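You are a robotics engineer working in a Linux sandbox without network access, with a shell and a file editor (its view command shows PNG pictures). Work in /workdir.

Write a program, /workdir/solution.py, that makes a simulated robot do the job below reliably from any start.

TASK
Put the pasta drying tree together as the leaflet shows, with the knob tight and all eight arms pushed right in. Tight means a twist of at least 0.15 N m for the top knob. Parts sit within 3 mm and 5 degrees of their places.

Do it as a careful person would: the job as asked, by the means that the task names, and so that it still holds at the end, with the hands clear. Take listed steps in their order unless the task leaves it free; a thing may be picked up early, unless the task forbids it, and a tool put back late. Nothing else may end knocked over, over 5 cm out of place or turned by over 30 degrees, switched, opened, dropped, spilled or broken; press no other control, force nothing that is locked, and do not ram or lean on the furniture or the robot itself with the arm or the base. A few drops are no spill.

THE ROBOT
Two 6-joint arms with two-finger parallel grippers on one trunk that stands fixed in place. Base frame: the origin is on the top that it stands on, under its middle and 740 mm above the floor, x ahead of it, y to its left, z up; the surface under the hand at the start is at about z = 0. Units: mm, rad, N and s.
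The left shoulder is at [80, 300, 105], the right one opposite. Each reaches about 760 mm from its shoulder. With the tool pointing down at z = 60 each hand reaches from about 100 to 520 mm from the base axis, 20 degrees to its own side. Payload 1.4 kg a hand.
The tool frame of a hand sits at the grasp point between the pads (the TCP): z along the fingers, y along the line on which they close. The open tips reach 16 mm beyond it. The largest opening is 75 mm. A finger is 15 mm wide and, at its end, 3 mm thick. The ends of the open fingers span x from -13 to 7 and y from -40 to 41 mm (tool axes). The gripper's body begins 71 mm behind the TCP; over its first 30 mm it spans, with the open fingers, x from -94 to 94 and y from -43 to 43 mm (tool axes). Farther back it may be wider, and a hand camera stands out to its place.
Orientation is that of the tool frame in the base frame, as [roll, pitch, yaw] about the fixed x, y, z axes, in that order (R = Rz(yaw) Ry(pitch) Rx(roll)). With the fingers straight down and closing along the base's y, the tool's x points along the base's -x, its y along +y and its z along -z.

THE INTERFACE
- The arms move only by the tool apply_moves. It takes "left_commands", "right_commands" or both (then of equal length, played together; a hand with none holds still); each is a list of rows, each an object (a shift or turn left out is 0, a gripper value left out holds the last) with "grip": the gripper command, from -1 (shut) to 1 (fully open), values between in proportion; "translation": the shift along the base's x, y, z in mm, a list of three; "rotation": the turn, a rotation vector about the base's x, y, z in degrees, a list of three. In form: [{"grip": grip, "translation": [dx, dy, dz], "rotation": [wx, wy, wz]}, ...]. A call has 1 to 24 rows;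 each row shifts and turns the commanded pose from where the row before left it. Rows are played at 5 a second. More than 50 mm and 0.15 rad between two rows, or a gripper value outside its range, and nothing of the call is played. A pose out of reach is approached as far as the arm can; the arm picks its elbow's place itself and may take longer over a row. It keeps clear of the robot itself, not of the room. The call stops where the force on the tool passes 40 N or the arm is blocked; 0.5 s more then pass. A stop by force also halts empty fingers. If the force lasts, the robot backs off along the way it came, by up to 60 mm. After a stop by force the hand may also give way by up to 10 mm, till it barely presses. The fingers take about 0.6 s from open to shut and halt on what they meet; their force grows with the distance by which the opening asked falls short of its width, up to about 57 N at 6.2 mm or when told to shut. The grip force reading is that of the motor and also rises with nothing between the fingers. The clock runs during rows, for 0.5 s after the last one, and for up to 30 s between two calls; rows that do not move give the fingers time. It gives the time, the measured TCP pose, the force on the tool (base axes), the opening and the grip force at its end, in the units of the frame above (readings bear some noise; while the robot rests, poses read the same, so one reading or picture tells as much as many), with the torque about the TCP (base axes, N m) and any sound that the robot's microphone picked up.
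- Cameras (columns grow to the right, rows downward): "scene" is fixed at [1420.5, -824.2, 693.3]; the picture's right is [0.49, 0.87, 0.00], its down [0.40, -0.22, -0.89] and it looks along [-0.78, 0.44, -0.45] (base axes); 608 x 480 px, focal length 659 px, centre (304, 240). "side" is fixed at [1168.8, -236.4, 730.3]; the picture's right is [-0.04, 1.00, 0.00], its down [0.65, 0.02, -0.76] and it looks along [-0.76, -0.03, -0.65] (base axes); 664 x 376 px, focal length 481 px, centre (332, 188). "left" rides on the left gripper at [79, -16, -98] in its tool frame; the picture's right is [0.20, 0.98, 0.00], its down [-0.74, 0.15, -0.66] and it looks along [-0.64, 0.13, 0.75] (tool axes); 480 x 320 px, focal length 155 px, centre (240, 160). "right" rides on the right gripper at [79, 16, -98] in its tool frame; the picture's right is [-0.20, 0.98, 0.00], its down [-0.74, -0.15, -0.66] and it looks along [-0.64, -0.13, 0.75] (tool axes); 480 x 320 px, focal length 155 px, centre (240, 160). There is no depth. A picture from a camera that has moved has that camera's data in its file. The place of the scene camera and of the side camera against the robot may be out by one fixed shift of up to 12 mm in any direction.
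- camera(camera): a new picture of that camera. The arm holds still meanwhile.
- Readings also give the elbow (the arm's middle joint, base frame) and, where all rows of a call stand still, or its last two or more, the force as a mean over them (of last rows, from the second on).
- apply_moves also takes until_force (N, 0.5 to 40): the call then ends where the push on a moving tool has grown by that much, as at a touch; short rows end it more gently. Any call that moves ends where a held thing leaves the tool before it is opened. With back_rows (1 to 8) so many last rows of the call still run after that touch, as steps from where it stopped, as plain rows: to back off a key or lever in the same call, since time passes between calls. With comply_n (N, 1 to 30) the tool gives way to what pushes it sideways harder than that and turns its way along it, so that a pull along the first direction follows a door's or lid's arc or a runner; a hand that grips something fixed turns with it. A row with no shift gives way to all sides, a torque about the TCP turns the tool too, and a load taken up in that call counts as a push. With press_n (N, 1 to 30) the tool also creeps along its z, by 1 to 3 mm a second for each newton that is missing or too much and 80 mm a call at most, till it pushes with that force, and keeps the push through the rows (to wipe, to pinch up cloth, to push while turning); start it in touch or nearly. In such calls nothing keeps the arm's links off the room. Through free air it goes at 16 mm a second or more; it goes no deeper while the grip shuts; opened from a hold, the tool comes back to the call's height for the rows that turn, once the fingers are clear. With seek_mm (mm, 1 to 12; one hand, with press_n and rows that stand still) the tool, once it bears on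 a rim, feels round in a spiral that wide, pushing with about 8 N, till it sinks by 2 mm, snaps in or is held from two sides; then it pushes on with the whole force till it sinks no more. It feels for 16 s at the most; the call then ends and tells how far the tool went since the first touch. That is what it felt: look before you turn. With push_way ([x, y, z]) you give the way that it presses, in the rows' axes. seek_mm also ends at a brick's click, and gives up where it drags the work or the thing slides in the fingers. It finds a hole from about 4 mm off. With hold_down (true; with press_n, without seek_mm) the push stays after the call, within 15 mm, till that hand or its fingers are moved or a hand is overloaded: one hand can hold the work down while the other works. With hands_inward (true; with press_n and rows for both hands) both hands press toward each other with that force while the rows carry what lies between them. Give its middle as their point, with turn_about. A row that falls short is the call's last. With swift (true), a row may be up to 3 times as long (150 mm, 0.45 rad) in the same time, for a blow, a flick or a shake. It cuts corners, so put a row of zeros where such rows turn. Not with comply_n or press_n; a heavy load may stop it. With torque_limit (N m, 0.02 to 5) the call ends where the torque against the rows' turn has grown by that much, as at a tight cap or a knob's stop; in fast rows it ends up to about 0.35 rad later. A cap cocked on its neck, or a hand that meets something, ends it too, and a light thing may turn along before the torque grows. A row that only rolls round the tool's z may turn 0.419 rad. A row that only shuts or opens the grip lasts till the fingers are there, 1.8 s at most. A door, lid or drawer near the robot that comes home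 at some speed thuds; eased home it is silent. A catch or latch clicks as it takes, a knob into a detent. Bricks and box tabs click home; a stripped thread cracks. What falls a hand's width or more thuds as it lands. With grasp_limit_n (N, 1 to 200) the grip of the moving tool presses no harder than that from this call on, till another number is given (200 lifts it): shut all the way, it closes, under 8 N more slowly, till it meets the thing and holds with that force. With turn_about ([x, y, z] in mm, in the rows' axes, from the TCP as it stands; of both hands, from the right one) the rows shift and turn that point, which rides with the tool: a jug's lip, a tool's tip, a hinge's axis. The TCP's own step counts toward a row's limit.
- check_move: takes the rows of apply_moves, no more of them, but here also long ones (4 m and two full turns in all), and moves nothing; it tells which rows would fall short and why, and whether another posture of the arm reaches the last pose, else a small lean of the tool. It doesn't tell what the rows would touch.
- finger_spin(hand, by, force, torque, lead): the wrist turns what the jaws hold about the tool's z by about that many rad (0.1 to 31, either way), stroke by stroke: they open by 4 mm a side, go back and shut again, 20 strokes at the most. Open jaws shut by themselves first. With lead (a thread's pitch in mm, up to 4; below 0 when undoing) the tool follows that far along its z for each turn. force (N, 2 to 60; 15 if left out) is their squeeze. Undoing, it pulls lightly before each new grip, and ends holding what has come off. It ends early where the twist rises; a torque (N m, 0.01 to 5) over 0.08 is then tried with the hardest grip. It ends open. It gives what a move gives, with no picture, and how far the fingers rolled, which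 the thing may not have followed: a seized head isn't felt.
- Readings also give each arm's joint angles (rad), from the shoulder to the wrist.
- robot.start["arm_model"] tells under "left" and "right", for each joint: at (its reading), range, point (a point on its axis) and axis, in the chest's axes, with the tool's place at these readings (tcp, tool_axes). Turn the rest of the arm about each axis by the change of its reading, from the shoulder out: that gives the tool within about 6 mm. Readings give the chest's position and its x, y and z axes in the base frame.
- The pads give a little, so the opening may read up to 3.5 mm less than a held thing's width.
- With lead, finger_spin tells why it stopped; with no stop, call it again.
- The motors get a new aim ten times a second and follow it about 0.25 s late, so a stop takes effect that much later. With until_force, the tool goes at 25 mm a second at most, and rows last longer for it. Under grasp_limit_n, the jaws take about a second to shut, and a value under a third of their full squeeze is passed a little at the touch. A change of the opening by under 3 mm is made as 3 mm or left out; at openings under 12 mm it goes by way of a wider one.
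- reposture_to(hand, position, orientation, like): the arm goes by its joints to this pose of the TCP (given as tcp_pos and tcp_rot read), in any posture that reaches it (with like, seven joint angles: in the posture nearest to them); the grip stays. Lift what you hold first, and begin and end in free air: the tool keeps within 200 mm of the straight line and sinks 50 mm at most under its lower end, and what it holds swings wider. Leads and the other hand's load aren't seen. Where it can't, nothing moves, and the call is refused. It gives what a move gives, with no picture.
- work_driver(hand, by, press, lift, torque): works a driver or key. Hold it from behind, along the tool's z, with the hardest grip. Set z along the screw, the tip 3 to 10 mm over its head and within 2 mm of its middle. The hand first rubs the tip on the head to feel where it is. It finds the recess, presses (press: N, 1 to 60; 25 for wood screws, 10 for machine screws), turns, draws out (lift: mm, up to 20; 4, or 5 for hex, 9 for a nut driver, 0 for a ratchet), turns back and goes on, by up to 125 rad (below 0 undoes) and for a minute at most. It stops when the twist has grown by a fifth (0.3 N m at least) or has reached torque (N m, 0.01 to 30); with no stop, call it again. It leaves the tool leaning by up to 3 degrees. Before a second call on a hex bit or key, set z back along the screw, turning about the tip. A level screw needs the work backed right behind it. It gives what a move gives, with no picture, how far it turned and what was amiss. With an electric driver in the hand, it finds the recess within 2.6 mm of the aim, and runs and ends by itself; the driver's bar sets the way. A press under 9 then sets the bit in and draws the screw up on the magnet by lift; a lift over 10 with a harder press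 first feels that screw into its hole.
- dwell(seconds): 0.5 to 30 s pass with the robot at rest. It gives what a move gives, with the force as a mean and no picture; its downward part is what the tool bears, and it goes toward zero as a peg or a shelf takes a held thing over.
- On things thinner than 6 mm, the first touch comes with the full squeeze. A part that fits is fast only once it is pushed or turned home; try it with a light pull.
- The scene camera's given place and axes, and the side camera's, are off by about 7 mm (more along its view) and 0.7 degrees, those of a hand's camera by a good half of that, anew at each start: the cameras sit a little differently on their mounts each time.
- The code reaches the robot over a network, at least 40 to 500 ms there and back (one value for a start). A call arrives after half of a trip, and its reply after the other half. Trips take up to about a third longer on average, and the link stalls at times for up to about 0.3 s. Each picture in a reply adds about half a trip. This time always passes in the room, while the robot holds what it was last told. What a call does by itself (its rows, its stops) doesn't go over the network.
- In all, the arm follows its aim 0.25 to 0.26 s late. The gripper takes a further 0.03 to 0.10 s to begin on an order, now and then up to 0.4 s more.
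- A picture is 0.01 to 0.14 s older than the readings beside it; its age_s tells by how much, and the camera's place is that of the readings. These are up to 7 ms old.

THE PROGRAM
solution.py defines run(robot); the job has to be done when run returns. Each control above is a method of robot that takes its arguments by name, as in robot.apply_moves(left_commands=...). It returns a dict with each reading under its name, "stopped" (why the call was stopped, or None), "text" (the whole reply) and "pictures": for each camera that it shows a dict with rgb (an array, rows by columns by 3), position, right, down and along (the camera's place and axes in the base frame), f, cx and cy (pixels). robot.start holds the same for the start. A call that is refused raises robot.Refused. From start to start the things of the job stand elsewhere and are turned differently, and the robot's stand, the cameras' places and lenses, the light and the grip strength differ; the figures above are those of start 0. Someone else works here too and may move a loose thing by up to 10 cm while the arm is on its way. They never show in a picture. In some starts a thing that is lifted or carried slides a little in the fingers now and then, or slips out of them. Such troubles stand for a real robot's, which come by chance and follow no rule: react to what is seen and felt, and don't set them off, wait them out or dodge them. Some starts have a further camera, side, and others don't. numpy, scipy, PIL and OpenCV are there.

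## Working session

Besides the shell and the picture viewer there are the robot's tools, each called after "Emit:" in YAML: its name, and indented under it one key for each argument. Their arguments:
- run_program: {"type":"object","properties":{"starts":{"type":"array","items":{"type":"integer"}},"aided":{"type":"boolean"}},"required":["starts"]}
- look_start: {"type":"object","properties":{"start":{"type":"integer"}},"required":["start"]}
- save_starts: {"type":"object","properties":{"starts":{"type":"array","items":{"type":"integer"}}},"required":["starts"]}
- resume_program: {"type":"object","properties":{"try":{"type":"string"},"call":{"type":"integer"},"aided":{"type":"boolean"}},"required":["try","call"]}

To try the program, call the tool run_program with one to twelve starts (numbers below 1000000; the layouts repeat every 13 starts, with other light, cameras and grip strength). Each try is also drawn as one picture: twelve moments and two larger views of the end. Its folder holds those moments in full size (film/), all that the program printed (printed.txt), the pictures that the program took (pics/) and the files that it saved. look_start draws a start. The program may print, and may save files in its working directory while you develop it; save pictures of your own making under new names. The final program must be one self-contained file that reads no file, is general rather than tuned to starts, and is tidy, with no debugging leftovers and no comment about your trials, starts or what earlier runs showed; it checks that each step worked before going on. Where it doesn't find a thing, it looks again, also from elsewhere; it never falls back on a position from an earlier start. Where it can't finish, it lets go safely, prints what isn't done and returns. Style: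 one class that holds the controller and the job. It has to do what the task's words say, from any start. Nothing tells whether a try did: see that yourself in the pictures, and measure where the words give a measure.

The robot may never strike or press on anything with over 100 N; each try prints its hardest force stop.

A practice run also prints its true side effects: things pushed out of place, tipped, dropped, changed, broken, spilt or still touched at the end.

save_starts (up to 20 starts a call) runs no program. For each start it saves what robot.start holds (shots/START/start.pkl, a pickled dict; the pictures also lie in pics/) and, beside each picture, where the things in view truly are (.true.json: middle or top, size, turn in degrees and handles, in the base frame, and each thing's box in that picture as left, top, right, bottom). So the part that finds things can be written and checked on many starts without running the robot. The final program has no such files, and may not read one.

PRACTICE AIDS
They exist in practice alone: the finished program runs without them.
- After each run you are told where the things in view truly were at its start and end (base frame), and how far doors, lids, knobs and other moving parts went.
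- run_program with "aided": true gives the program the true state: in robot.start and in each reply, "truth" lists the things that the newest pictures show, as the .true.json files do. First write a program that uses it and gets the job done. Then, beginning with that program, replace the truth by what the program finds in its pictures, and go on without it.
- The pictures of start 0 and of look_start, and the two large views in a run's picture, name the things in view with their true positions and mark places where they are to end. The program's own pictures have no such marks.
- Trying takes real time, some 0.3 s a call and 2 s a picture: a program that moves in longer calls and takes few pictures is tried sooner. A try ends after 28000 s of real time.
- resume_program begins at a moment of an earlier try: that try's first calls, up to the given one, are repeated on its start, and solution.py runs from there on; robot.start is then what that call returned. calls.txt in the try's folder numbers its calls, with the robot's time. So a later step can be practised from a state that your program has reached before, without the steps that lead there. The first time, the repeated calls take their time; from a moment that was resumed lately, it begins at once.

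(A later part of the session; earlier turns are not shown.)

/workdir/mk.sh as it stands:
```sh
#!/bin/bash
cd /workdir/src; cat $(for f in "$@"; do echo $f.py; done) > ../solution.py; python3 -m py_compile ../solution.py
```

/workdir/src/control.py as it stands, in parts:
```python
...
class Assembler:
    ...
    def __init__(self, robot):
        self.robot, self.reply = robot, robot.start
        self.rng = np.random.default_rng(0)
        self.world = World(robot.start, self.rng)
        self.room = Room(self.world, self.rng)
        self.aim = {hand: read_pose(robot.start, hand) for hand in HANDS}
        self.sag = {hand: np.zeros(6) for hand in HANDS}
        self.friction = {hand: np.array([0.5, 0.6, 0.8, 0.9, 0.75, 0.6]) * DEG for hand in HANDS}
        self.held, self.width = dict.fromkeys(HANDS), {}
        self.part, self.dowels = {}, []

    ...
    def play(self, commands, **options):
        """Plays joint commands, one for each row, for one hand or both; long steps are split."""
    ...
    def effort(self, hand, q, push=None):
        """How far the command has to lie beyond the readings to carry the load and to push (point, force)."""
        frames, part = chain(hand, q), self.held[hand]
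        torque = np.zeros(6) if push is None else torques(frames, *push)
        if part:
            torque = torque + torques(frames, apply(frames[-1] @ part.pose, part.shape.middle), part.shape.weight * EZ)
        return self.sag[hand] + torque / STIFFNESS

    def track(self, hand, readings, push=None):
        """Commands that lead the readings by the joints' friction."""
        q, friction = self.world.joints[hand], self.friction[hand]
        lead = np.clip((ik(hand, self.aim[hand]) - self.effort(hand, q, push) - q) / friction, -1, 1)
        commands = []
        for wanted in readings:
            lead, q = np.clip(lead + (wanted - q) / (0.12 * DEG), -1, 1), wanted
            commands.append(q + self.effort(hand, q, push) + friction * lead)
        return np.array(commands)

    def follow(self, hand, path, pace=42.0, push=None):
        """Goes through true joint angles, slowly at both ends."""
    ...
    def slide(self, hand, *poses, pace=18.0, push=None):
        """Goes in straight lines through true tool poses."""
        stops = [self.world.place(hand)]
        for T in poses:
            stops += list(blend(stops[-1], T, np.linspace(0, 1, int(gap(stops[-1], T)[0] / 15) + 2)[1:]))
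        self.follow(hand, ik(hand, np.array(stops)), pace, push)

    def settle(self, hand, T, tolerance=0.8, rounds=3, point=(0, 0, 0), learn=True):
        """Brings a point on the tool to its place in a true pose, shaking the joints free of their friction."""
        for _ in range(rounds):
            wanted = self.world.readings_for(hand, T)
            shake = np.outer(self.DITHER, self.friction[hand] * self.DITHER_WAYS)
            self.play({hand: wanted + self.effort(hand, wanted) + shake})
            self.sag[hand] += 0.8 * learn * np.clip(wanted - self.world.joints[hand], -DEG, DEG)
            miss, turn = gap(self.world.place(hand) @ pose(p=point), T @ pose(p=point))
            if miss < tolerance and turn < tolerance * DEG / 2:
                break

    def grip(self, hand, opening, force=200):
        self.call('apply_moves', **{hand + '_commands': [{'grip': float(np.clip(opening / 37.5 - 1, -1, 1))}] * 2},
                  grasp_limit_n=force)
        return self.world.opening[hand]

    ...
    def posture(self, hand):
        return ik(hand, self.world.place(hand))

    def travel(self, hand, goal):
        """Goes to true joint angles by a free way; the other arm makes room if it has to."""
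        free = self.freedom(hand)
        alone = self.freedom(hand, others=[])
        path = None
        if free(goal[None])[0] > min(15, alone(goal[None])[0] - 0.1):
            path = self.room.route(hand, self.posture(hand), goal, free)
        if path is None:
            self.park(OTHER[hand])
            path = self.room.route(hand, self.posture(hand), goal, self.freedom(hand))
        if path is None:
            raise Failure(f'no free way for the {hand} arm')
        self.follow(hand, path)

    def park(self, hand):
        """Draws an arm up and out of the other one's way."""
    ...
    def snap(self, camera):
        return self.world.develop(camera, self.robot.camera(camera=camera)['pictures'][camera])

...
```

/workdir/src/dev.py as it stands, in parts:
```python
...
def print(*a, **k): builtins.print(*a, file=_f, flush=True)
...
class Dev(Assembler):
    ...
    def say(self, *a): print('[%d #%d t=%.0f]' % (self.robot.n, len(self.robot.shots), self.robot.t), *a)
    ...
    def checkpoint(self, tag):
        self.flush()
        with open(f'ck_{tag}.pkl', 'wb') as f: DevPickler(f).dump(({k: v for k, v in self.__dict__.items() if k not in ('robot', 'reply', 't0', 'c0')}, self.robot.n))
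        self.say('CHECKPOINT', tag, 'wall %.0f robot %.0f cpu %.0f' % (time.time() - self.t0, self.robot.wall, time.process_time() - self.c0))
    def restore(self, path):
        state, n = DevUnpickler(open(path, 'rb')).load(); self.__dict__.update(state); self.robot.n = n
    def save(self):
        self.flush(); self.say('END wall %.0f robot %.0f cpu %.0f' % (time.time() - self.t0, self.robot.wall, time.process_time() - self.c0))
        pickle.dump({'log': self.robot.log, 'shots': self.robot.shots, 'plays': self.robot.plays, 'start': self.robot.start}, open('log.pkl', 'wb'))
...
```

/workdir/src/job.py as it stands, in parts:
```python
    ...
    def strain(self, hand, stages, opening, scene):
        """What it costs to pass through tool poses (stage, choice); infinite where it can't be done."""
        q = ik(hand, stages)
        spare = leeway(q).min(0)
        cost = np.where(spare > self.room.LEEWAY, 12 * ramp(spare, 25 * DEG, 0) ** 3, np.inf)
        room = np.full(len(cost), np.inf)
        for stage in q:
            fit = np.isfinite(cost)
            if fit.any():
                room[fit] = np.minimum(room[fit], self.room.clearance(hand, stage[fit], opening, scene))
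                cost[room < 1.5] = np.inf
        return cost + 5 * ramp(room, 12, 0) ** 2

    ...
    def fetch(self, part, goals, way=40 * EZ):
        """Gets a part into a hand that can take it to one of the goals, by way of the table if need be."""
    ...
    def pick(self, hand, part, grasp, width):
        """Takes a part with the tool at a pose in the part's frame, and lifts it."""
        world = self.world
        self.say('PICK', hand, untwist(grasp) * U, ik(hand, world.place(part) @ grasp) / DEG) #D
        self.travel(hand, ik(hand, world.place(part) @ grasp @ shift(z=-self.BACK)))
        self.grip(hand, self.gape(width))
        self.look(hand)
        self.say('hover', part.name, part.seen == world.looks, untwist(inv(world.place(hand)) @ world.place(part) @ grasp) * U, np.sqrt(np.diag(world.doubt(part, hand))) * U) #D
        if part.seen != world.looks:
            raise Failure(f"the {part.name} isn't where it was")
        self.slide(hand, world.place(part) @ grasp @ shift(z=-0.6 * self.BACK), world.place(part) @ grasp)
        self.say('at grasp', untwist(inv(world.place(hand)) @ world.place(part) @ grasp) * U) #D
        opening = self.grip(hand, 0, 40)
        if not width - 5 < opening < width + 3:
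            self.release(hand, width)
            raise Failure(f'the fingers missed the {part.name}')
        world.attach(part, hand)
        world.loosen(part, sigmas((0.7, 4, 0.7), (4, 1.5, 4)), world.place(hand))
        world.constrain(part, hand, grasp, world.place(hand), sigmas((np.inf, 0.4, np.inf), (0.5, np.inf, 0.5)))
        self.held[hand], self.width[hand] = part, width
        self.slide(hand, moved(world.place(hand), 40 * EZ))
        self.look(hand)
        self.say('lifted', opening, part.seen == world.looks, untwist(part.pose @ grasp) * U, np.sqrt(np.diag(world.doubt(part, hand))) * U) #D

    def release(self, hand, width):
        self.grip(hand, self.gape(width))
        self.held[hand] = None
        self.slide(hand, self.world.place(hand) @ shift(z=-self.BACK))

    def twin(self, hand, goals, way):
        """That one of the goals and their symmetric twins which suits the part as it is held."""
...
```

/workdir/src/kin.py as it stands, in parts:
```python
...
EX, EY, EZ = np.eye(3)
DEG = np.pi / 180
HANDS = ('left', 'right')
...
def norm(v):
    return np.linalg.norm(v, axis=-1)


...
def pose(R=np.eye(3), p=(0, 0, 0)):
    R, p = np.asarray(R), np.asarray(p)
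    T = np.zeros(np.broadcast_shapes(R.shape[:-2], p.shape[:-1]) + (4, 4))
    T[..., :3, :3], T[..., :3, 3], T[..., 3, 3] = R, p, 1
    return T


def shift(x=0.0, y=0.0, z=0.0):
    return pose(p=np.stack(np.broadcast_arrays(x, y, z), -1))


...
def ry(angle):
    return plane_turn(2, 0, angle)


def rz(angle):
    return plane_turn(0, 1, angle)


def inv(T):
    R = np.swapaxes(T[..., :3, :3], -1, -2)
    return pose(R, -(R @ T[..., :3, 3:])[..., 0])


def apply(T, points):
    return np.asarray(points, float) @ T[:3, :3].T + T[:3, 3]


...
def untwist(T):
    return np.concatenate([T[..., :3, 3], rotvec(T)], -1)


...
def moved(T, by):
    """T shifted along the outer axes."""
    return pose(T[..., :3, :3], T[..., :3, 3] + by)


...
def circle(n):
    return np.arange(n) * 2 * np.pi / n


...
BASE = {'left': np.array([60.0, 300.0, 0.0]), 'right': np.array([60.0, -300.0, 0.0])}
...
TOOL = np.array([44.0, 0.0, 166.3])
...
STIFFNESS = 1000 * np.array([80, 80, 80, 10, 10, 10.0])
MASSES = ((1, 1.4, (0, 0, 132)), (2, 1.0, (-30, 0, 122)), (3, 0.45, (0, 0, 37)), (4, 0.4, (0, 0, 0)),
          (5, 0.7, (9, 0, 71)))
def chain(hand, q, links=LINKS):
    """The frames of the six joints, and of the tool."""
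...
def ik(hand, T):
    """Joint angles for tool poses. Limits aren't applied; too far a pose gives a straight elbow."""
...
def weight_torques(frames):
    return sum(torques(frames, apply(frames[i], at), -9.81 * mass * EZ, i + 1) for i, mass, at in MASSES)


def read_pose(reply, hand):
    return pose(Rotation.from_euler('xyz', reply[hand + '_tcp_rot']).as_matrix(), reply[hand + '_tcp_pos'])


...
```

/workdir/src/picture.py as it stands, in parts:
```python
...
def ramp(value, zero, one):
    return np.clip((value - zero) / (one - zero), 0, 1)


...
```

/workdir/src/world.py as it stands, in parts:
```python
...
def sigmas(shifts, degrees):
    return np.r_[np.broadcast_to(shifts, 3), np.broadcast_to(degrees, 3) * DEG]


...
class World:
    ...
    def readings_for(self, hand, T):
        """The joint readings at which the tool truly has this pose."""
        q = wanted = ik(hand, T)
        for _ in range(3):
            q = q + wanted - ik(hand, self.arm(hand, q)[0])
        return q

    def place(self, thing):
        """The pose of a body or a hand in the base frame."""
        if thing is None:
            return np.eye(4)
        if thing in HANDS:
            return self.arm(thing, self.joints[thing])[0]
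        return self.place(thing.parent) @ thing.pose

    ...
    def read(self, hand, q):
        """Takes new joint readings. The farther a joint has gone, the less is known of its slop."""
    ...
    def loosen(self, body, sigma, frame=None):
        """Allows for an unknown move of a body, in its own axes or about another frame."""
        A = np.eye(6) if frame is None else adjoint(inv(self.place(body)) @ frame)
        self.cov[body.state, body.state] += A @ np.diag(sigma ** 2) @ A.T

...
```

```bash
cd /workdir
python3 - <<'E'
s=open('/workdir/src/control.py').read()
s=s.replace("""        self.friction = {hand: np.array([0.5, 0.6, 0.8, 0.9, 0.75, 0.6]) * DEG for hand in HANDS}
""","")
s=s.replace("""        q, friction = self.world.joints[hand], self.friction[hand]
        lead = np.clip((ik(hand, self.aim[hand]) - self.effort(hand, q, push) - q) / friction, -1, 1)
""","""        q = self.world.joints[hand]
        lead = np.clip((ik(hand, self.aim[hand]) - self.effort(hand, q, push) - q) / friction(hand, q), -1, 1)
""")
s=s.replace("self.effort(hand, q, push) + friction * lead)","self.effort(hand, q, push) + friction(hand, q) * lead)")
s=s.replace("self.friction[hand] * self.DITHER_WAYS","friction(hand, wanted) * self.DITHER_WAYS")
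s=s.replace("return self.sag[hand] + torque / STIFFNESS","return SAG + self.sag[hand] + torque / STIFFNESS")
s=s.replace("""        self.follow(hand, path)

    def park""","""        self.sag[hand] *= np.exp(-norm(path[-1] - path[0]))
        self.follow(hand, path)

    def park""")
s=s.replace("""    def grip(self""","""    def approach(self, hand, T, way):
        \"\"\"Comes to a true pose along a way, and on the last stretch makes up for what the arm lags.\"\"\"
        self.slide(hand, moved(T, -1.5 * way), moved(T, -way))
        self.sag[hand] += np.clip(self.world.readings_for(hand, moved(T, -way)) - self.world.joints[hand], -DEG, DEG)
        self.slide(hand, T)

    def grip(self""")
open('/workdir/src/control.py','w').write(s)
s=open('/workdir/src/kin.py').read()
s=s.replace("""def read_pose(""","""def friction(hand, q):
    \"\"\"How far each joint stays behind its command.\"\"\"
    return (FRICTION + LOAD_FRICTION * np.abs(weight_torques(chain(hand, q)))) * DEG


def read_pose(""")
s=s.replace("MASSES =","""FRICTION, LOAD_FRICTION = np.array([0.32, 0.53, 0.75, 0.7, 0.65, 0.55]), np.array([0, 7, 6, 33, 33, 0]) / 1e5
SAG = np.array([0, 0, -0.3, 0.15, 0, 0]) * DEG
MASSES =""")
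open('/workdir/src/kin.py','w').write(s)
s=open('/workdir/src/job.py').read()
s=s.replace("self.slide(hand, world.place(part) @ grasp @ shift(z=-0.6 * self.BACK), world.place(part) @ grasp)","tool = world.place(part) @ grasp\n        self.approach(hand, tool, 24 * tool[:3, 2])")
s=s.replace("""        room = np.full(len(cost), np.inf)
""","""        wrist = norm((stages @ pose(p=-TOOL))[..., :2, 3] - BASE[hand][:2]).min(0)
        cost += 4 * ramp(wrist, 150, 50) ** 2 + 2 * ramp(q[..., 2].min(0), 55 * DEG, 20 * DEG) ** 2
        room = np.full(len(cost), np.inf)
""")
open('/workdir/src/job.py','w').write(s)
E
cat > src/x2.py <<'E'

def run(robot):
    d = Dev(robot)
    try:
        d.restore('/workdir/runs/016_start4/ck_screwed.pkl'); W = d.world
        knob, post, hub = d.part['knob'], d.part['post'], d.part['pale hub']
        socket = rz(-np.pi / 2) @ shift(29, 0, 13) @ ry(np.pi / 2)   # z out
        socket = min(rz(circle(4)) @ socket, key=lambda S: (W.place(hub) @ S)[1, 2])
        seat = socket @ shift(z=85 - 20); out = (W.place(hub) @ socket)[:3, 2]
        dowel = d.dowels[3]
        hand = d.fetch(dowel, W.place(hub) @ seat, 35 * out)
        seat = inv(W.place(hub)) @ d.twin(hand, W.place(hub) @ seat, 35 * out)
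        def tool(h): return W.place(hub) @ moved(seat, (h + 20) * socket[:3, 2]) @ inv(dowel.pose)
        def state(): return untwist(inv(socket) @ inv(W.place(hub)) @ W.place(dowel) @ inv(seat) @ socket @ shift(z=-20)) * U
        def true():
            t = [t for t in d.true('dowel') if t[0][2] > 100][0]; h = d.true('pale hub')[0]
            return 'true depth %.1f' % (114 - norm(np.array(t[0]) - h[0])), t, h
        def look():
            for c in cams: d.look(c); d.say(' look', c, dowel.seen == W.looks, hub.seen == W.looks, state())
            d.say('  ', *true())
        d.travel(hand, ik(hand, tool(15))); d.say(d.posture(hand) / DEG)
        # holder
        H = 'left'; G = W.place(knob) @ shift(z=22) @ rz(circle(72)) @ ry(np.pi - 60 * DEG) @ shift(z=3); G = G[np.argmax(G[:, :3, 2] @ out)]
        d.travel(H, ik(H, G @ shift(z=-58))); d.grip(H, 56); d.look(H); d.approach(H, G, 24 * G[:3, 2]); d.settle(H, G, rounds=1); d.say('holder', untwist(inv(G) @ W.place(H)) * U, d.posture(H) / DEG); d.grip(H, 0, 200)
        cams = [H, hand]; W.loosen(d.part['lower foot'], sigmas((1, 1, 0), 0.3)); look()
        d.slide(hand, tool(6)); tip = apply(dowel.pose @ inv(seat) @ socket, (0, 0, -20)); d.settle(hand, tool(5), point=tip); cams = [hand]; look()
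        d.settle(hand, tool(2), point=tip, tolerance=0.5); d.say(state())
        d.settle(hand, tool(-3), rounds=1, learn=False); d.say(state()); look()
        d.ex = dict(seat=seat, socket=socket, hand=hand); d.checkpoint('dowel_in')
        qh = W.joints[H]; ph = apply(W.place(knob), (0, 0, 22)); hub0 = W.place(hub)
        for F in (2, 4, 6, 9, 12, 16, 20):
            depth = -state()[2]
            T = hub0 @ moved(seat, (20 - depth) * socket[:3, 2]) @ inv(dowel.pose); q = W.readings_for(hand, T)
            c = {hand: q + d.effort(hand, q, (apply(T, tip), -F * out)), H: qh + d.effort(H, qh, (ph, F * (0.85 * out - 0.5 * EZ)))}
            d.play({h: np.vstack([np.linspace(ik(h, d.aim[h]), c[h], 6)[1:], c[h] + np.outer(d.DITHER[10:], friction(h, c[h]))]) for h in HANDS})
            d.say('F', F, state(), d.reply[hand + '_ft_force'], d.reply[H + '_ft_force'], (W.place(H) - G)[:3, 3])
            W.loosen(d.part['lower foot'], sigmas((2, 2, 0), 0.5)); W.loosen(dowel, sigmas(0.5, 0.5)); look()
    except Exception:
        print(traceback.format_exc())
    finally:
        d.save()
E
./mk.sh kin shapes picture world room control job knob dev x2
```

```text
(no output)
```

Emit:
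resume_program:
  try: "016_start4"
  call: 429
  aided: true

```text
start 4: the program ran to its end; ended at 1144 s after 51 calls; force stops 0; side effects: tree arm4 is still touched; tree knob is still touched; picture: runs/019_start4/film.png
truly, at the start (base frame, mm): lower cross foot middle [258.0, -188.0, 15.0], turned 29.0 degrees; upper cross foot middle [237.0, -33.0, 15.0], turned -169.0 degrees; pasta tree post middle [213.0, -524.0, 14.0], turned 80.0 degrees; pale hub middle [210.0, -359.0, 13.0], turned -81.0 degrees; drying arm middle [286.0, -733.0, 18.0], turned 102.0 degrees; drying arm middle [280.0, -701.0, 18.0], turned 102.0 degrees; drying arm middle [273.0, -670.0, 18.0], turned 102.0 degrees; drying arm middle [266.0, -639.0, 18.0], turned 102.0 degrees; dark hub middle [138.0, -751.0, 13.0], turned -150.0 degrees; drying arm middle [276.0, 57.0, 18.0], turned 95.0 degrees; drying arm middle [273.0, 89.0, 18.0], turned 95.0 degrees; drying arm middle [270.0, 121.0, 18.0], turned 95.0 degrees; drying arm middle [267.0, 153.0, 18.0], turned 95.0 degrees; spacer collar middle [104.0, 97.0, 15.0], turned 165.0 degrees; top knob middle [311.0, 218.0, 18.0], turned 149.0 degrees; dowel rest middle [272.0, 104.0, 8.0], turned -175.0 degrees
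truly, at the end (base frame, mm): lower cross foot middle [302.0, -85.0, 15.0], turned -4.0 degrees; upper cross foot middle [302.0, -85.0, 15.0], turned -94.0 degrees; pasta tree post middle [301.0, -92.0, 153.0], turned -4.0 degrees; pale hub middle [301.0, -95.0, 223.0], turned -4.0 degrees; drying arm middle [286.0, -733.0, 18.0], turned 102.0 degrees; drying arm middle [280.0, -701.0, 18.0], turned 102.0 degrees; drying arm middle [273.0, -670.0, 18.0], turned 102.0 degrees; drying arm middle [295.0, -192.0, 221.0], turned 176.0 degrees; dark hub middle [301.0, -98.0, 279.0], turned 40.0 degrees; drying arm middle [276.0, 57.0, 18.0], turned 95.0 degrees; drying arm middle [273.0, 89.0, 18.0], turned 95.0 degrees; drying arm middle [270.0, 121.0, 18.0], turned 95.0 degrees; drying arm middle [267.0, 153.0, 18.0], turned 95.0 degrees; spacer collar middle [301.0, -97.0, 251.0], turned 98.0 degrees; top knob middle [301.0, -99.0, 310.0], turned -179.0 degrees; dowel rest middle [272.0, 104.0, 8.0], turned -175.0 degrees
```

```bash
cd /workdir && W=300 ./lg 019_start4 | sed 's/\.0\([],]\)/\1/g'
```

```text
[429 #0 t=0] FETCH dowel direct 2.3 right detour inf None
[429 #0 t=0] PICK right [ 0. 3.06 22.43 39.04 39.04 -83.73] [-65.99 26.34 98.76 45.21 -39.01 -74.81]
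[433 #1 t=1030] hover dowel True [ 2.93 5.2 55.48 -0.2 0.27 0.01] [0.24 0.35 0.41 0.12 0.17 0.16]
[435 #1 t=1035] at grasp [ 0.48 0.24 0.39 -0.06 -0.07 -0.16]
[438 #2 t=1038] lifted 11.1 True [-2.06 0.06 0.74 0.17 -0.02 0.21] [0.25 0.38 0.4 0.24 0.22 0.5 ]
[439 #2 t=1045] [ 10.13 -32.77 115.66 58.43 -31.47 -74.54]
[446 #3 t=1063] holder [-3.74 0.99 -3.53 -0.32 -0.23 0.41] [-47.15 17.57 54.99 57.46 39.37 28.68]
[448 #4 t=1065] look left False True [ 4.16 2.98 18.97 0.76 0.14 -0.71]
[449 #5 t=1065] look right True True [ 5.65 3.98 20.54 1.27 0.06 -0.97]
[449 #5 t=1065] true depth -20.3 ([298, -228, 217], 175, 90) ([304, -94, 223], -4, 0)
[454 #6 t=1084] look right True True [ 2.72 1.01 6.57 0.14 -0.09 -0.34]
[454 #6 t=1084] true depth -5.2 ([297, -214, 220], 176, 90) ([304, -95, 223], -4, 0)
[457 #6 t=1101] [ 1.47 0.62 1.31 0.05 -0.05 0.1 ]
[458 #6 t=1106] [ 0.25 0.42 -0.5 0.34 -0.19 0.01]
[459 #7 t=1106] look right True True [ 1.54 0.75 0.94 0.43 -0.32 -0.15]
[459 #7 t=1106] true depth 0.8 ([297, -208, 222], 176, 90) ([304, -95, 223], -4, 0)
[459 #7 t=1106] CHECKPOINT dowel_in wall 122 robot 120 cpu 3
[460 #7 t=1112] F 2 [-2.33 -1.46 -2.3 -0.59 0.68 0.14] [-0.9, 0.2, -0.8] [-0.8, 1.1, 0.3] [-0.3 -0.49 4.79]
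[461 #8 t=1112] look right True True [-0.98 -1.1 -1.34 -0.87 0.73 -0.03]
[461 #8 t=1112] true depth 2.8 ([297, -206, 223], 176, 90) ([304, -95, 223], -4, 0)
[462 #8 t=1116] F 4 [-2.14 -2.45 -5.21 -1.33 1.32 -0.36] [0.6, 0.1, -2.6] [-2.7, 1.9, 0.6] [-1.72 -4.32 4.72]
[463 #9 t=1116] look right True True [-1.01 -1.44 -4.52 -1.33 0.97 -0.55]
[463 #9 t=1116] true depth 8.8 ([297, -203, 222], 177, 91) ([303, -98, 223], -5, 1)
[464 #9 t=1122] F 6 [ -2.71 -2.68 -11.82 -1.8 1.35 -0.59] [0.3, -0.8, -1.6] [-0.6, 1.2, 1] [-3.32 -5.25 4.63]
[465 #10 t=1122] look right True True [ -1.3 -1.25 -10.78 -1.94 0.91 -0.97]
[465 #10 t=1122] true depth 14.8 ([296, -197, 222], 177, 91) ([302, -98, 223], -5, 1)
[467 #10 t=1127] F 9 [ -2.93 -1.14 -16.35 -1.63 1.32 -1.04] [-1.1, -5.7, -0.8] [-3.9, 7.8, -0.1] [-2.4 -3.64 4.1 ]
[468 #11 t=1127] look right True True [ -1.2 -1.18 -13.03 -1.57 0.4 -0.7 ]
[468 #11 t=1127] true depth 16.8 ([296, -193, 223], 176, 90) ([302, -96, 223], -5, 1)
[471 #11 t=1132] F 12 [ -2.86 -1.7 -14.77 -1.43 0.8 -0.79] [-0.5, -9.9, 0.4] [-1.6, 9.2, 1.2] [-3.5 -4.25 3.88]
[472 #12 t=1132] look right True True [ -1.01 -0.89 -12.75 -1.44 0.3 -0.9 ]
[472 #12 t=1132] true depth 16.8 ([296, -193, 223], 176, 90) ([302, -96, 223], -4, 1)
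[475 #12 t=1138] F 16 [ -2.65 -2.78 -16.18 -1.62 0.88 -1.31] [0.6, -13, -0.5] [1.6, 8.7, 9.1] [-5. -4.99 3.7 ]
[476 #13 t=1138] look right True True [ -0.91 -0.71 -11.37 -1.08 0.19 -1.33]
[476 #13 t=1138] true depth 16.7 ([294, -192, 222], 176, 90) ([301, -95, 223], -4, 3)
[479 #13 t=1144] F 20 [ -2.73 -0.83 -12.36 -1.36 0.78 -1.44] [-1.5, -13.3, -3] [0.7, 11.7, 8.4] [-5.18 -6.51 2.96]
[480 #14 t=1144] look right True True [-1.24 -1.04 -9.22 -0.89 0.22 -1.34]
[480 #14 t=1144] true depth 16.8 ([295, -192, 221], 176, 91) ([301, -95, 223], -4, 3)
[480 #14 t=1144] END wall 204 robot 200 cpu 4
```

```bash
cd /workdir && cat > src/x2.py <<'E'

def run(robot):
    d = Dev(robot)
    try:
        d.restore('/workdir/runs/019_start4/ck_dowel_in.pkl'); W = d.world
        knob, post, hub = d.part['knob'], d.part['post'], d.part['pale hub']
        socket, seat, hand = d.ex['socket'], d.ex['seat'], d.ex['hand']; out = (W.place(hub) @ socket)[:3, 2]; H = 'left'
        dowel = d.dowels[3]; tip = apply(dowel.pose @ inv(seat) @ socket, (0, 0, -20))
        def true():
            d.snap('left'); t = [t for t in d.true('dowel') if t[0][2] > 100][0]; h = d.true('pale hub')[0]
            return 'true depth %.1f' % (114 - norm(np.array(t[0]) - h[0])), t, h
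        d.release(H, 34)
        G = W.place(hub) @ socket @ shift(z=-29) @ rz(circle(2)) @ shift(z=-4); G = G[np.argmin(G[:, 2, 0])]
        d.say(ik(H, G) / DEG, ik(H, G @ shift(z=-58)) / DEG)
        d.travel(H, ik(H, G @ shift(z=-58))); d.grip(H, 75); d.look(H); d.approach(H, G, 24 * G[:3, 2]); d.settle(H, G, rounds=2); d.grip(H, 0, 200)
        d.say('holder', untwist(inv(G) @ W.place(H)) * U, *true())
        qh = W.joints[H]; ph = apply(W.place(hub), (0, 0, 13)); hub0 = W.place(hub)
        for depth, F in ((5, 0), (10, 0), (15, 0), (17, 2), (17, -2), (17, -4), (17, 4), (17, 10), (17, 16), (17, 22), (17, 28), (17, 34), (17, 15), (17, 0), (17, -2), (17, -4), (17, -8), (17, -12)):
            T = hub0 @ moved(seat, (20 - depth) * socket[:3, 2]) @ inv(dowel.pose); q = W.readings_for(hand, T)
            c = {hand: q + d.effort(hand, q, (apply(T, tip), -F * out)), H: qh + d.effort(H, qh, (ph, F * out))}
            d.play({h: np.vstack([np.linspace(ik(h, d.aim[h]), c[h], 6)[1:], c[h] + np.outer(d.DITHER[10:], friction(h, c[h]))]) for h in HANDS})
            d.say(depth, F, d.reply[hand + '_ft_force'], d.reply[H + '_ft_force'], (W.place(H) - G)[:3, 3], (W.place(hand) - T)[:3, 3], *true())
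    except Exception:
        print(traceback.format_exc())
    finally:
        d.save()
E
./mk.sh kin shapes picture world room control job knob dev x2
```

```text
(no output)
```

Emit:
resume_program:
  try: "019_start4"
  call: 459
  aided: true

```text
start 4: the program ran to its end; ended at 1227 s after 59 calls; force stops 0; side effects: tree hub1 is still touched; tree arm4 is still touched; picture: runs/020_start4/film.png
truly, at the start (base frame, mm): lower cross foot middle [258.0, -188.0, 15.0], turned 29.0 degrees; upper cross foot middle [237.0, -33.0, 15.0], turned -169.0 degrees; pasta tree post middle [213.0, -524.0, 14.0], turned 80.0 degrees; pale hub middle [210.0, -359.0, 13.0], turned -81.0 degrees; drying arm middle [286.0, -733.0, 18.0], turned 102.0 degrees; drying arm middle [280.0, -701.0, 18.0], turned 102.0 degrees; drying arm middle [273.0, -670.0, 18.0], turned 102.0 degrees; drying arm middle [266.0, -639.0, 18.0], turned 102.0 degrees; dark hub middle [138.0, -751.0, 13.0], turned -150.0 degrees; drying arm middle [276.0, 57.0, 18.0], turned 95.0 degrees; drying arm middle [273.0, 89.0, 18.0], turned 95.0 degrees; drying arm middle [270.0, 121.0, 18.0], turned 95.0 degrees; drying arm middle [267.0, 153.0, 18.0], turned 95.0 degrees; spacer collar middle [104.0, 97.0, 15.0], turned 165.0 degrees; top knob middle [311.0, 218.0, 18.0], turned 149.0 degrees; dowel rest middle [272.0, 104.0, 8.0], turned -175.0 degrees
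truly, at the end (base frame, mm): lower cross foot middle [304.0, -93.0, 15.0], turned -3.0 degrees; upper cross foot middle [304.0, -92.0, 15.0], turned -93.0 degrees; pasta tree post middle [307.0, -89.0, 153.0], turned -4.0 degrees; pale hub middle [308.0, -88.0, 223.0], turned -4.0 degrees; drying arm middle [286.0, -733.0, 18.0], turned 102.0 degrees; drying arm middle [280.0, -701.0, 18.0], turned 102.0 degrees; drying arm middle [273.0, -670.0, 18.0], turned 102.0 degrees; drying arm middle [283.0, -253.0, 224.0], turned -179.0 degrees; dark hub middle [309.0, -87.0, 279.0], turned 41.0 degrees; drying arm middle [276.0, 57.0, 18.0], turned 95.0 degrees; drying arm middle [273.0, 89.0, 18.0], turned 95.0 degrees; drying arm middle [270.0, 121.0, 18.0], turned 95.0 degrees; drying arm middle [267.0, 153.0, 18.0], turned 95.0 degrees; spacer collar middle [308.0, -88.0, 251.0], turned 98.0 degrees; top knob middle [310.0, -86.0, 310.0], turned -178.0 degrees; dowel rest middle [272.0, 104.0, 8.0], turned -175.0 degrees
```

```bash
cd /workdir && W=300 ./lg 020_start4 | sed 's/\.0\([],]\)/\1/g'
```

```text
[461 #0 t=1111] [-41. 3.28 124.23 -37.73 53.04 0.02] [-32.36 -3.51 131.06 -37.83 61.67 -0.05]
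[470 #2 t=1135] holder [ 1.86 -0.64 0.36 0.04 0.2 -0.28] true depth -0.2 ([297, -208, 222], 176, 90) ([303, -94, 223], -4, 0)
[472 #3 t=1140] 5 0 [1.5, -2.5, -0.6] [0.2, 1.6, -0.8] [-0.48 -0.54 -1.83] [-1.15 -3.74 0.96] true depth -0.2 ([296, -208, 223], 176, 89) ([303, -94, 223], -4, 0)
[474 #4 t=1144] 10 0 [0.2, -3.4, 0.2] [-0.4, 1.4, 0] [ 0.8 0.05 -1.98] [-1.51 -8.23 -0.54] true depth -0.3 ([296, -208, 221], 176, 89) ([304, -94, 223], -4, 0)
[476 #5 t=1149] 15 0 [-0.9, -2.3, 0.3] [0.3, -0.4, 0.2] [ 0.78 0.14 -1.86] [ -1.87 -12.45 -0.96] true depth -0.4 ([295, -207, 221], 176, 88) ([304, -93, 223], -4, 0)
[478 #6 t=1154] 17 2 [0.2, -6.7, 1.4] [-0.6, 4, -0.5] [ 1.05 1.34 -1.63] [ -1.8 -11.96 -0.8 ] true depth 0.6 ([296, -205, 221], 175, 88) ([305, -92, 223], -4, 0)
[480 #7 t=1159] 17 -2 [-1.1, -3.6, 0.2] [-0.3, 1.3, 0.8] [ 1.85 1.73 -1.59] [ -1.71 -12.76 -1.09] true depth 0.6 ([296, -205, 221], 175, 88) ([305, -92, 223], -4, 0)
[482 #8 t=1164] 17 -4 [1.1, 0.2, 0.5] [0.4, -1.1, 0.7] [ 2.94 2.93 -1.75] [ 1.08 -15.34 -4.54] true depth -0.3 ([298, -206, 218], 176, 87) ([305, -92, 223], -4, 0)
[484 #9 t=1169] 17 4 [-1.7, -4.8, -2.4] [1.7, 5.1, -0.3] [ 1.21 1.21 -1.37] [ 0.09 -12.03 -3.76] true depth -0.3 ([298, -206, 218], 176, 87) ([305, -92, 223], -4, 0)
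[487 #10 t=1174] 17 10 [-0.6, -9.6, 0.9] [0.1, 12.6, -1.3] [ 0.49 0.6 -1.17] [ 0.29 -11.02 -3.27] true depth -0.3 ([298, -206, 218], 176, 87) ([305, -92, 223], -4, 1)
[490 #11 t=1179] 17 16 [-1, -17.2, 1.1] [0.5, 16.9, 0.1] [-0.22 0.3 -1.17] [-0.1 -9.93 -2.69] true depth -0.4 ([297, -206, 218], 175, 87) ([305, -92, 223], -4, 0)
[494 #12 t=1185] 17 22 [-0.7, -23.3, 1.4] [2.7, 22.2, 0.6] [-0.63 -0.11 -0.96] [-0.4 -8.63 -2.31] true depth -0.5 ([297, -206, 218], 175, 87) ([306, -92, 223], -4, 0)
[498 #13 t=1190] 17 28 [-1.6, -26.3, 0.5] [1.5, 25.8, 0.3] [-1.35 -1.42 -0.76] [-0.59 -5.92 -0.65] true depth 0.7 ([297, -206, 220], 176, 86) ([305, -93, 223], -4, 0)
[502 #14 t=1196] 17 34 [-3.1, -28.3, 0.2] [-0.1, 28.4, -0.9] [-2.68 -5.35 -0.69] [-3.21 14.48 8.92] true depth 1.1 ([290, -207, 237], -179, 77) ([305, -96, 223], -3, 1)
[506 #15 t=1201] 17 15 [-1.9, -11.8, 1.8] [0.8, 12.1, 0.1] [-1.16 -4.24 -0.95] [-2.73 11.18 8.45] true depth 1.0 ([290, -207, 238], -179, 77) ([305, -96, 223], -3, 1)
[510 #16 t=1207] 17 0 [1.6, -0.9, 1.4] [-0.7, -0.8, 0.1] [ 1.38 -1.52 -1.6 ] [1.73 1.15 2.97] true depth -5.0 ([293, -214, 234], -179, 75) ([304, -96, 223], -3, 1)
[512 #17 t=1212] 17 -2 [-1.1, 0.7, -1.4] [-1, -1.6, 0.3] [ 1.88 0.29 -1.58] [ 1.7 -6.17 -0.57] true depth -12.0 ([291, -219, 232], -179, 74) ([304, -94, 223], -4, 1)
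[514 #18 t=1216] 17 -4 [-1.1, 0.2, -1.1] [-0.7, -1.5, -0.1] [ 2.48 1.8 -1.77] [ 1.27 -12.41 -4.09] true depth -19.9 ([290, -226, 230], -179, 72) ([304, -93, 223], -4, 0)
[516 #19 t=1221] 17 -8 [-0.7, 1.4, -1.2] [-1.7, -1.8, 0.7] [ 3.87 2.72 -1.74] [ -0.42 -30.67 -10.37] true depth -37.2 ([286, -242, 226], -180, 69) ([305, -92, 223], -4, 0)
[518 #20 t=1226] 17 -12 [1, -0.6, 0.9] [-0.2, -2.4, 0.5] [ 6.67 6.75 -1.37] [ -2.27 -42.06 -15.22] true depth -52.9 ([283, -253, 224], -179, 66) ([308, -88, 223], -4, 2)
[518 #20 t=1226] END wall 300 robot 299 cpu 1
```

```bash
cd /workdir && ls -la . src runs && wc -l src/*.py
```

```text
.:
total 176
drwxr-xr-x 10 agent agent  4096 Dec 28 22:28 .
drwxr-xr-x 22 root  root   4096 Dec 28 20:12 ..
drwxr-xr-x  2 agent agent  4096 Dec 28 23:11 __pycache__
-rwxr-xr-x  1 agent agent   187 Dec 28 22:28 lg
-rwxr-xr-x  1 agent agent   126 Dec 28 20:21 mk.sh
drwxr-xr-x  3 agent agent  4096 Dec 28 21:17 old
drwxr-xr-x  2 agent agent  4096 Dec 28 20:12 pics
-rwxr-xr-x  1 agent agent   103 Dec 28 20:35 py
drwxr-xr-x 27 agent agent  4096 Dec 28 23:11 runs
drwxr-xr-x 27 agent agent  4096 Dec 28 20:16 shots
-rw-r--r--  1 agent agent 84535 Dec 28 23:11 solution.py
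drwxr-xr-x  2 agent agent  4096 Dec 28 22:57 src
drwxr-xr-x  3 agent agent  4096 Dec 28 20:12 start0
drwxr-xr-x  2 agent agent  4096 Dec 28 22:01 tmp
-rw-r--r--  1 agent agent  2453 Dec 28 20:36 tools_ba.py
-rw-r--r--  1 agent agent   433 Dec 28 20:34 tools_crop.py
-rw-r--r--  1 agent agent  2222 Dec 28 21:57 tools_dev.py
-rw-r--r--  1 agent agent  4120 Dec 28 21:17 tools_fit.py
-rw-r--r--  1 agent agent   771 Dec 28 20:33 tools_mont.py
-rw-r--r--  1 agent agent   814 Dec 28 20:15 tools_sheet.py
-rw-r--r--  1 agent agent   669 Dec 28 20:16 tools_truth.py

runs:
total 108
drwxr-xr-x 27 agent agent 4096 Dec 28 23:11 .
drwxr-xr-x 10 agent agent 4096 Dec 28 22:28 ..
drwxr-xr-x  4 agent agent 4096 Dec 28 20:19 003_start1
drwxr-xr-x  4 agent agent 4096 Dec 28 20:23 004_start4
drwxr-xr-x  4 agent agent 4096 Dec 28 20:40 005_start17
drwxr-xr-x  4 agent agent 4096 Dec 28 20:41 005_start4
drwxr-xr-x  4 agent agent 4096 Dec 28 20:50 006_start4
drwxr-xr-x  4 agent agent 4096 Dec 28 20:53 007_start1
drwxr-xr-x  4 agent agent 4096 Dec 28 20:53 007_start2
drwxr-xr-x  4 agent agent 4096 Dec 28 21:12 008_start1
drwxr-xr-x  4 agent agent 4096 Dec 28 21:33 009_start0
drwxr-xr-x  4 agent agent 4096 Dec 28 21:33 009_start4
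drwxr-xr-x  4 agent agent 4096 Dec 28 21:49 010_start0
drwxr-xr-x  4 agent agent 4096 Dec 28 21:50 010_start4
drwxr-xr-x  4 agent agent 4096 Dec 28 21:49 010_start5
drwxr-xr-x  4 agent agent 4096 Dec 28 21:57 011_start0
drwxr-xr-x  4 agent agent 4096 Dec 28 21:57 011_start4
drwxr-xr-x  4 agent agent 4096 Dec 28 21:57 011_start5
drwxr-xr-x  4 agent agent 4096 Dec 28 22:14 012_start4
drwxr-xr-x  4 agent agent 4096 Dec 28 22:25 013_start4
drwxr-xr-x  4 agent agent 4096 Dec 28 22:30 014_start4
drwxr-xr-x  4 agent agent 4096 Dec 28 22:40 015_start4
drwxr-xr-x  4 agent agent 4096 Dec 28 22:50 016_start4
drwxr-xr-x  4 agent agent 4096 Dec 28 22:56 017_start4
drwxr-xr-x  4 agent agent 4096 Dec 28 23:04 018_start4
drwxr-xr-x  4 agent agent 4096 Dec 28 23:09 019_start4
drwxr-xr-x  4 agent agent 4096 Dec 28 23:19 020_start4

src:
total 124
drwxr-xr-x  2 agent agent  4096 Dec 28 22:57 .
drwxr-xr-x 10 agent agent  4096 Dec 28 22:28 ..
-rw-r--r--  1 agent agent 11448 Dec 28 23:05 control.py
-rw-r--r--  1 agent agent  5314 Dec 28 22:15 dev.py
-rw-r--r--  1 agent agent 12952 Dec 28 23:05 job.py
-rw-r--r--  1 agent agent  8440 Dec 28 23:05 kin.py
-rw-r--r--  1 agent agent   758 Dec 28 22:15 knob.py
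-rw-r--r--  1 agent agent  9107 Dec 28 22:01 picture.py
-rw-r--r--  1 agent agent 10646 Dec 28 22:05 room.py
-rw-r--r--  1 agent agent 11276 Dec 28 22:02 shapes.py
-rw-r--r--  1 agent agent 12678 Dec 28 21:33 world.py
-rw-r--r--  1 agent agent   583 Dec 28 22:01 x1.py
-rw-r--r--  1 agent agent  1916 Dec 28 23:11 x2.py
-rw-r--r--  1 agent agent  1453 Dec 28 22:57 x3.py
  216 src/control.py
   77 src/dev.py
  225 src/job.py
  242 src/kin.py
   13 src/knob.py
  160 src/picture.py
  177 src/room.py
  235 src/shapes.py
  254 src/world.py
   18 src/x1.py
   26 src/x2.py
   29 src/x3.py
 1672 total
```

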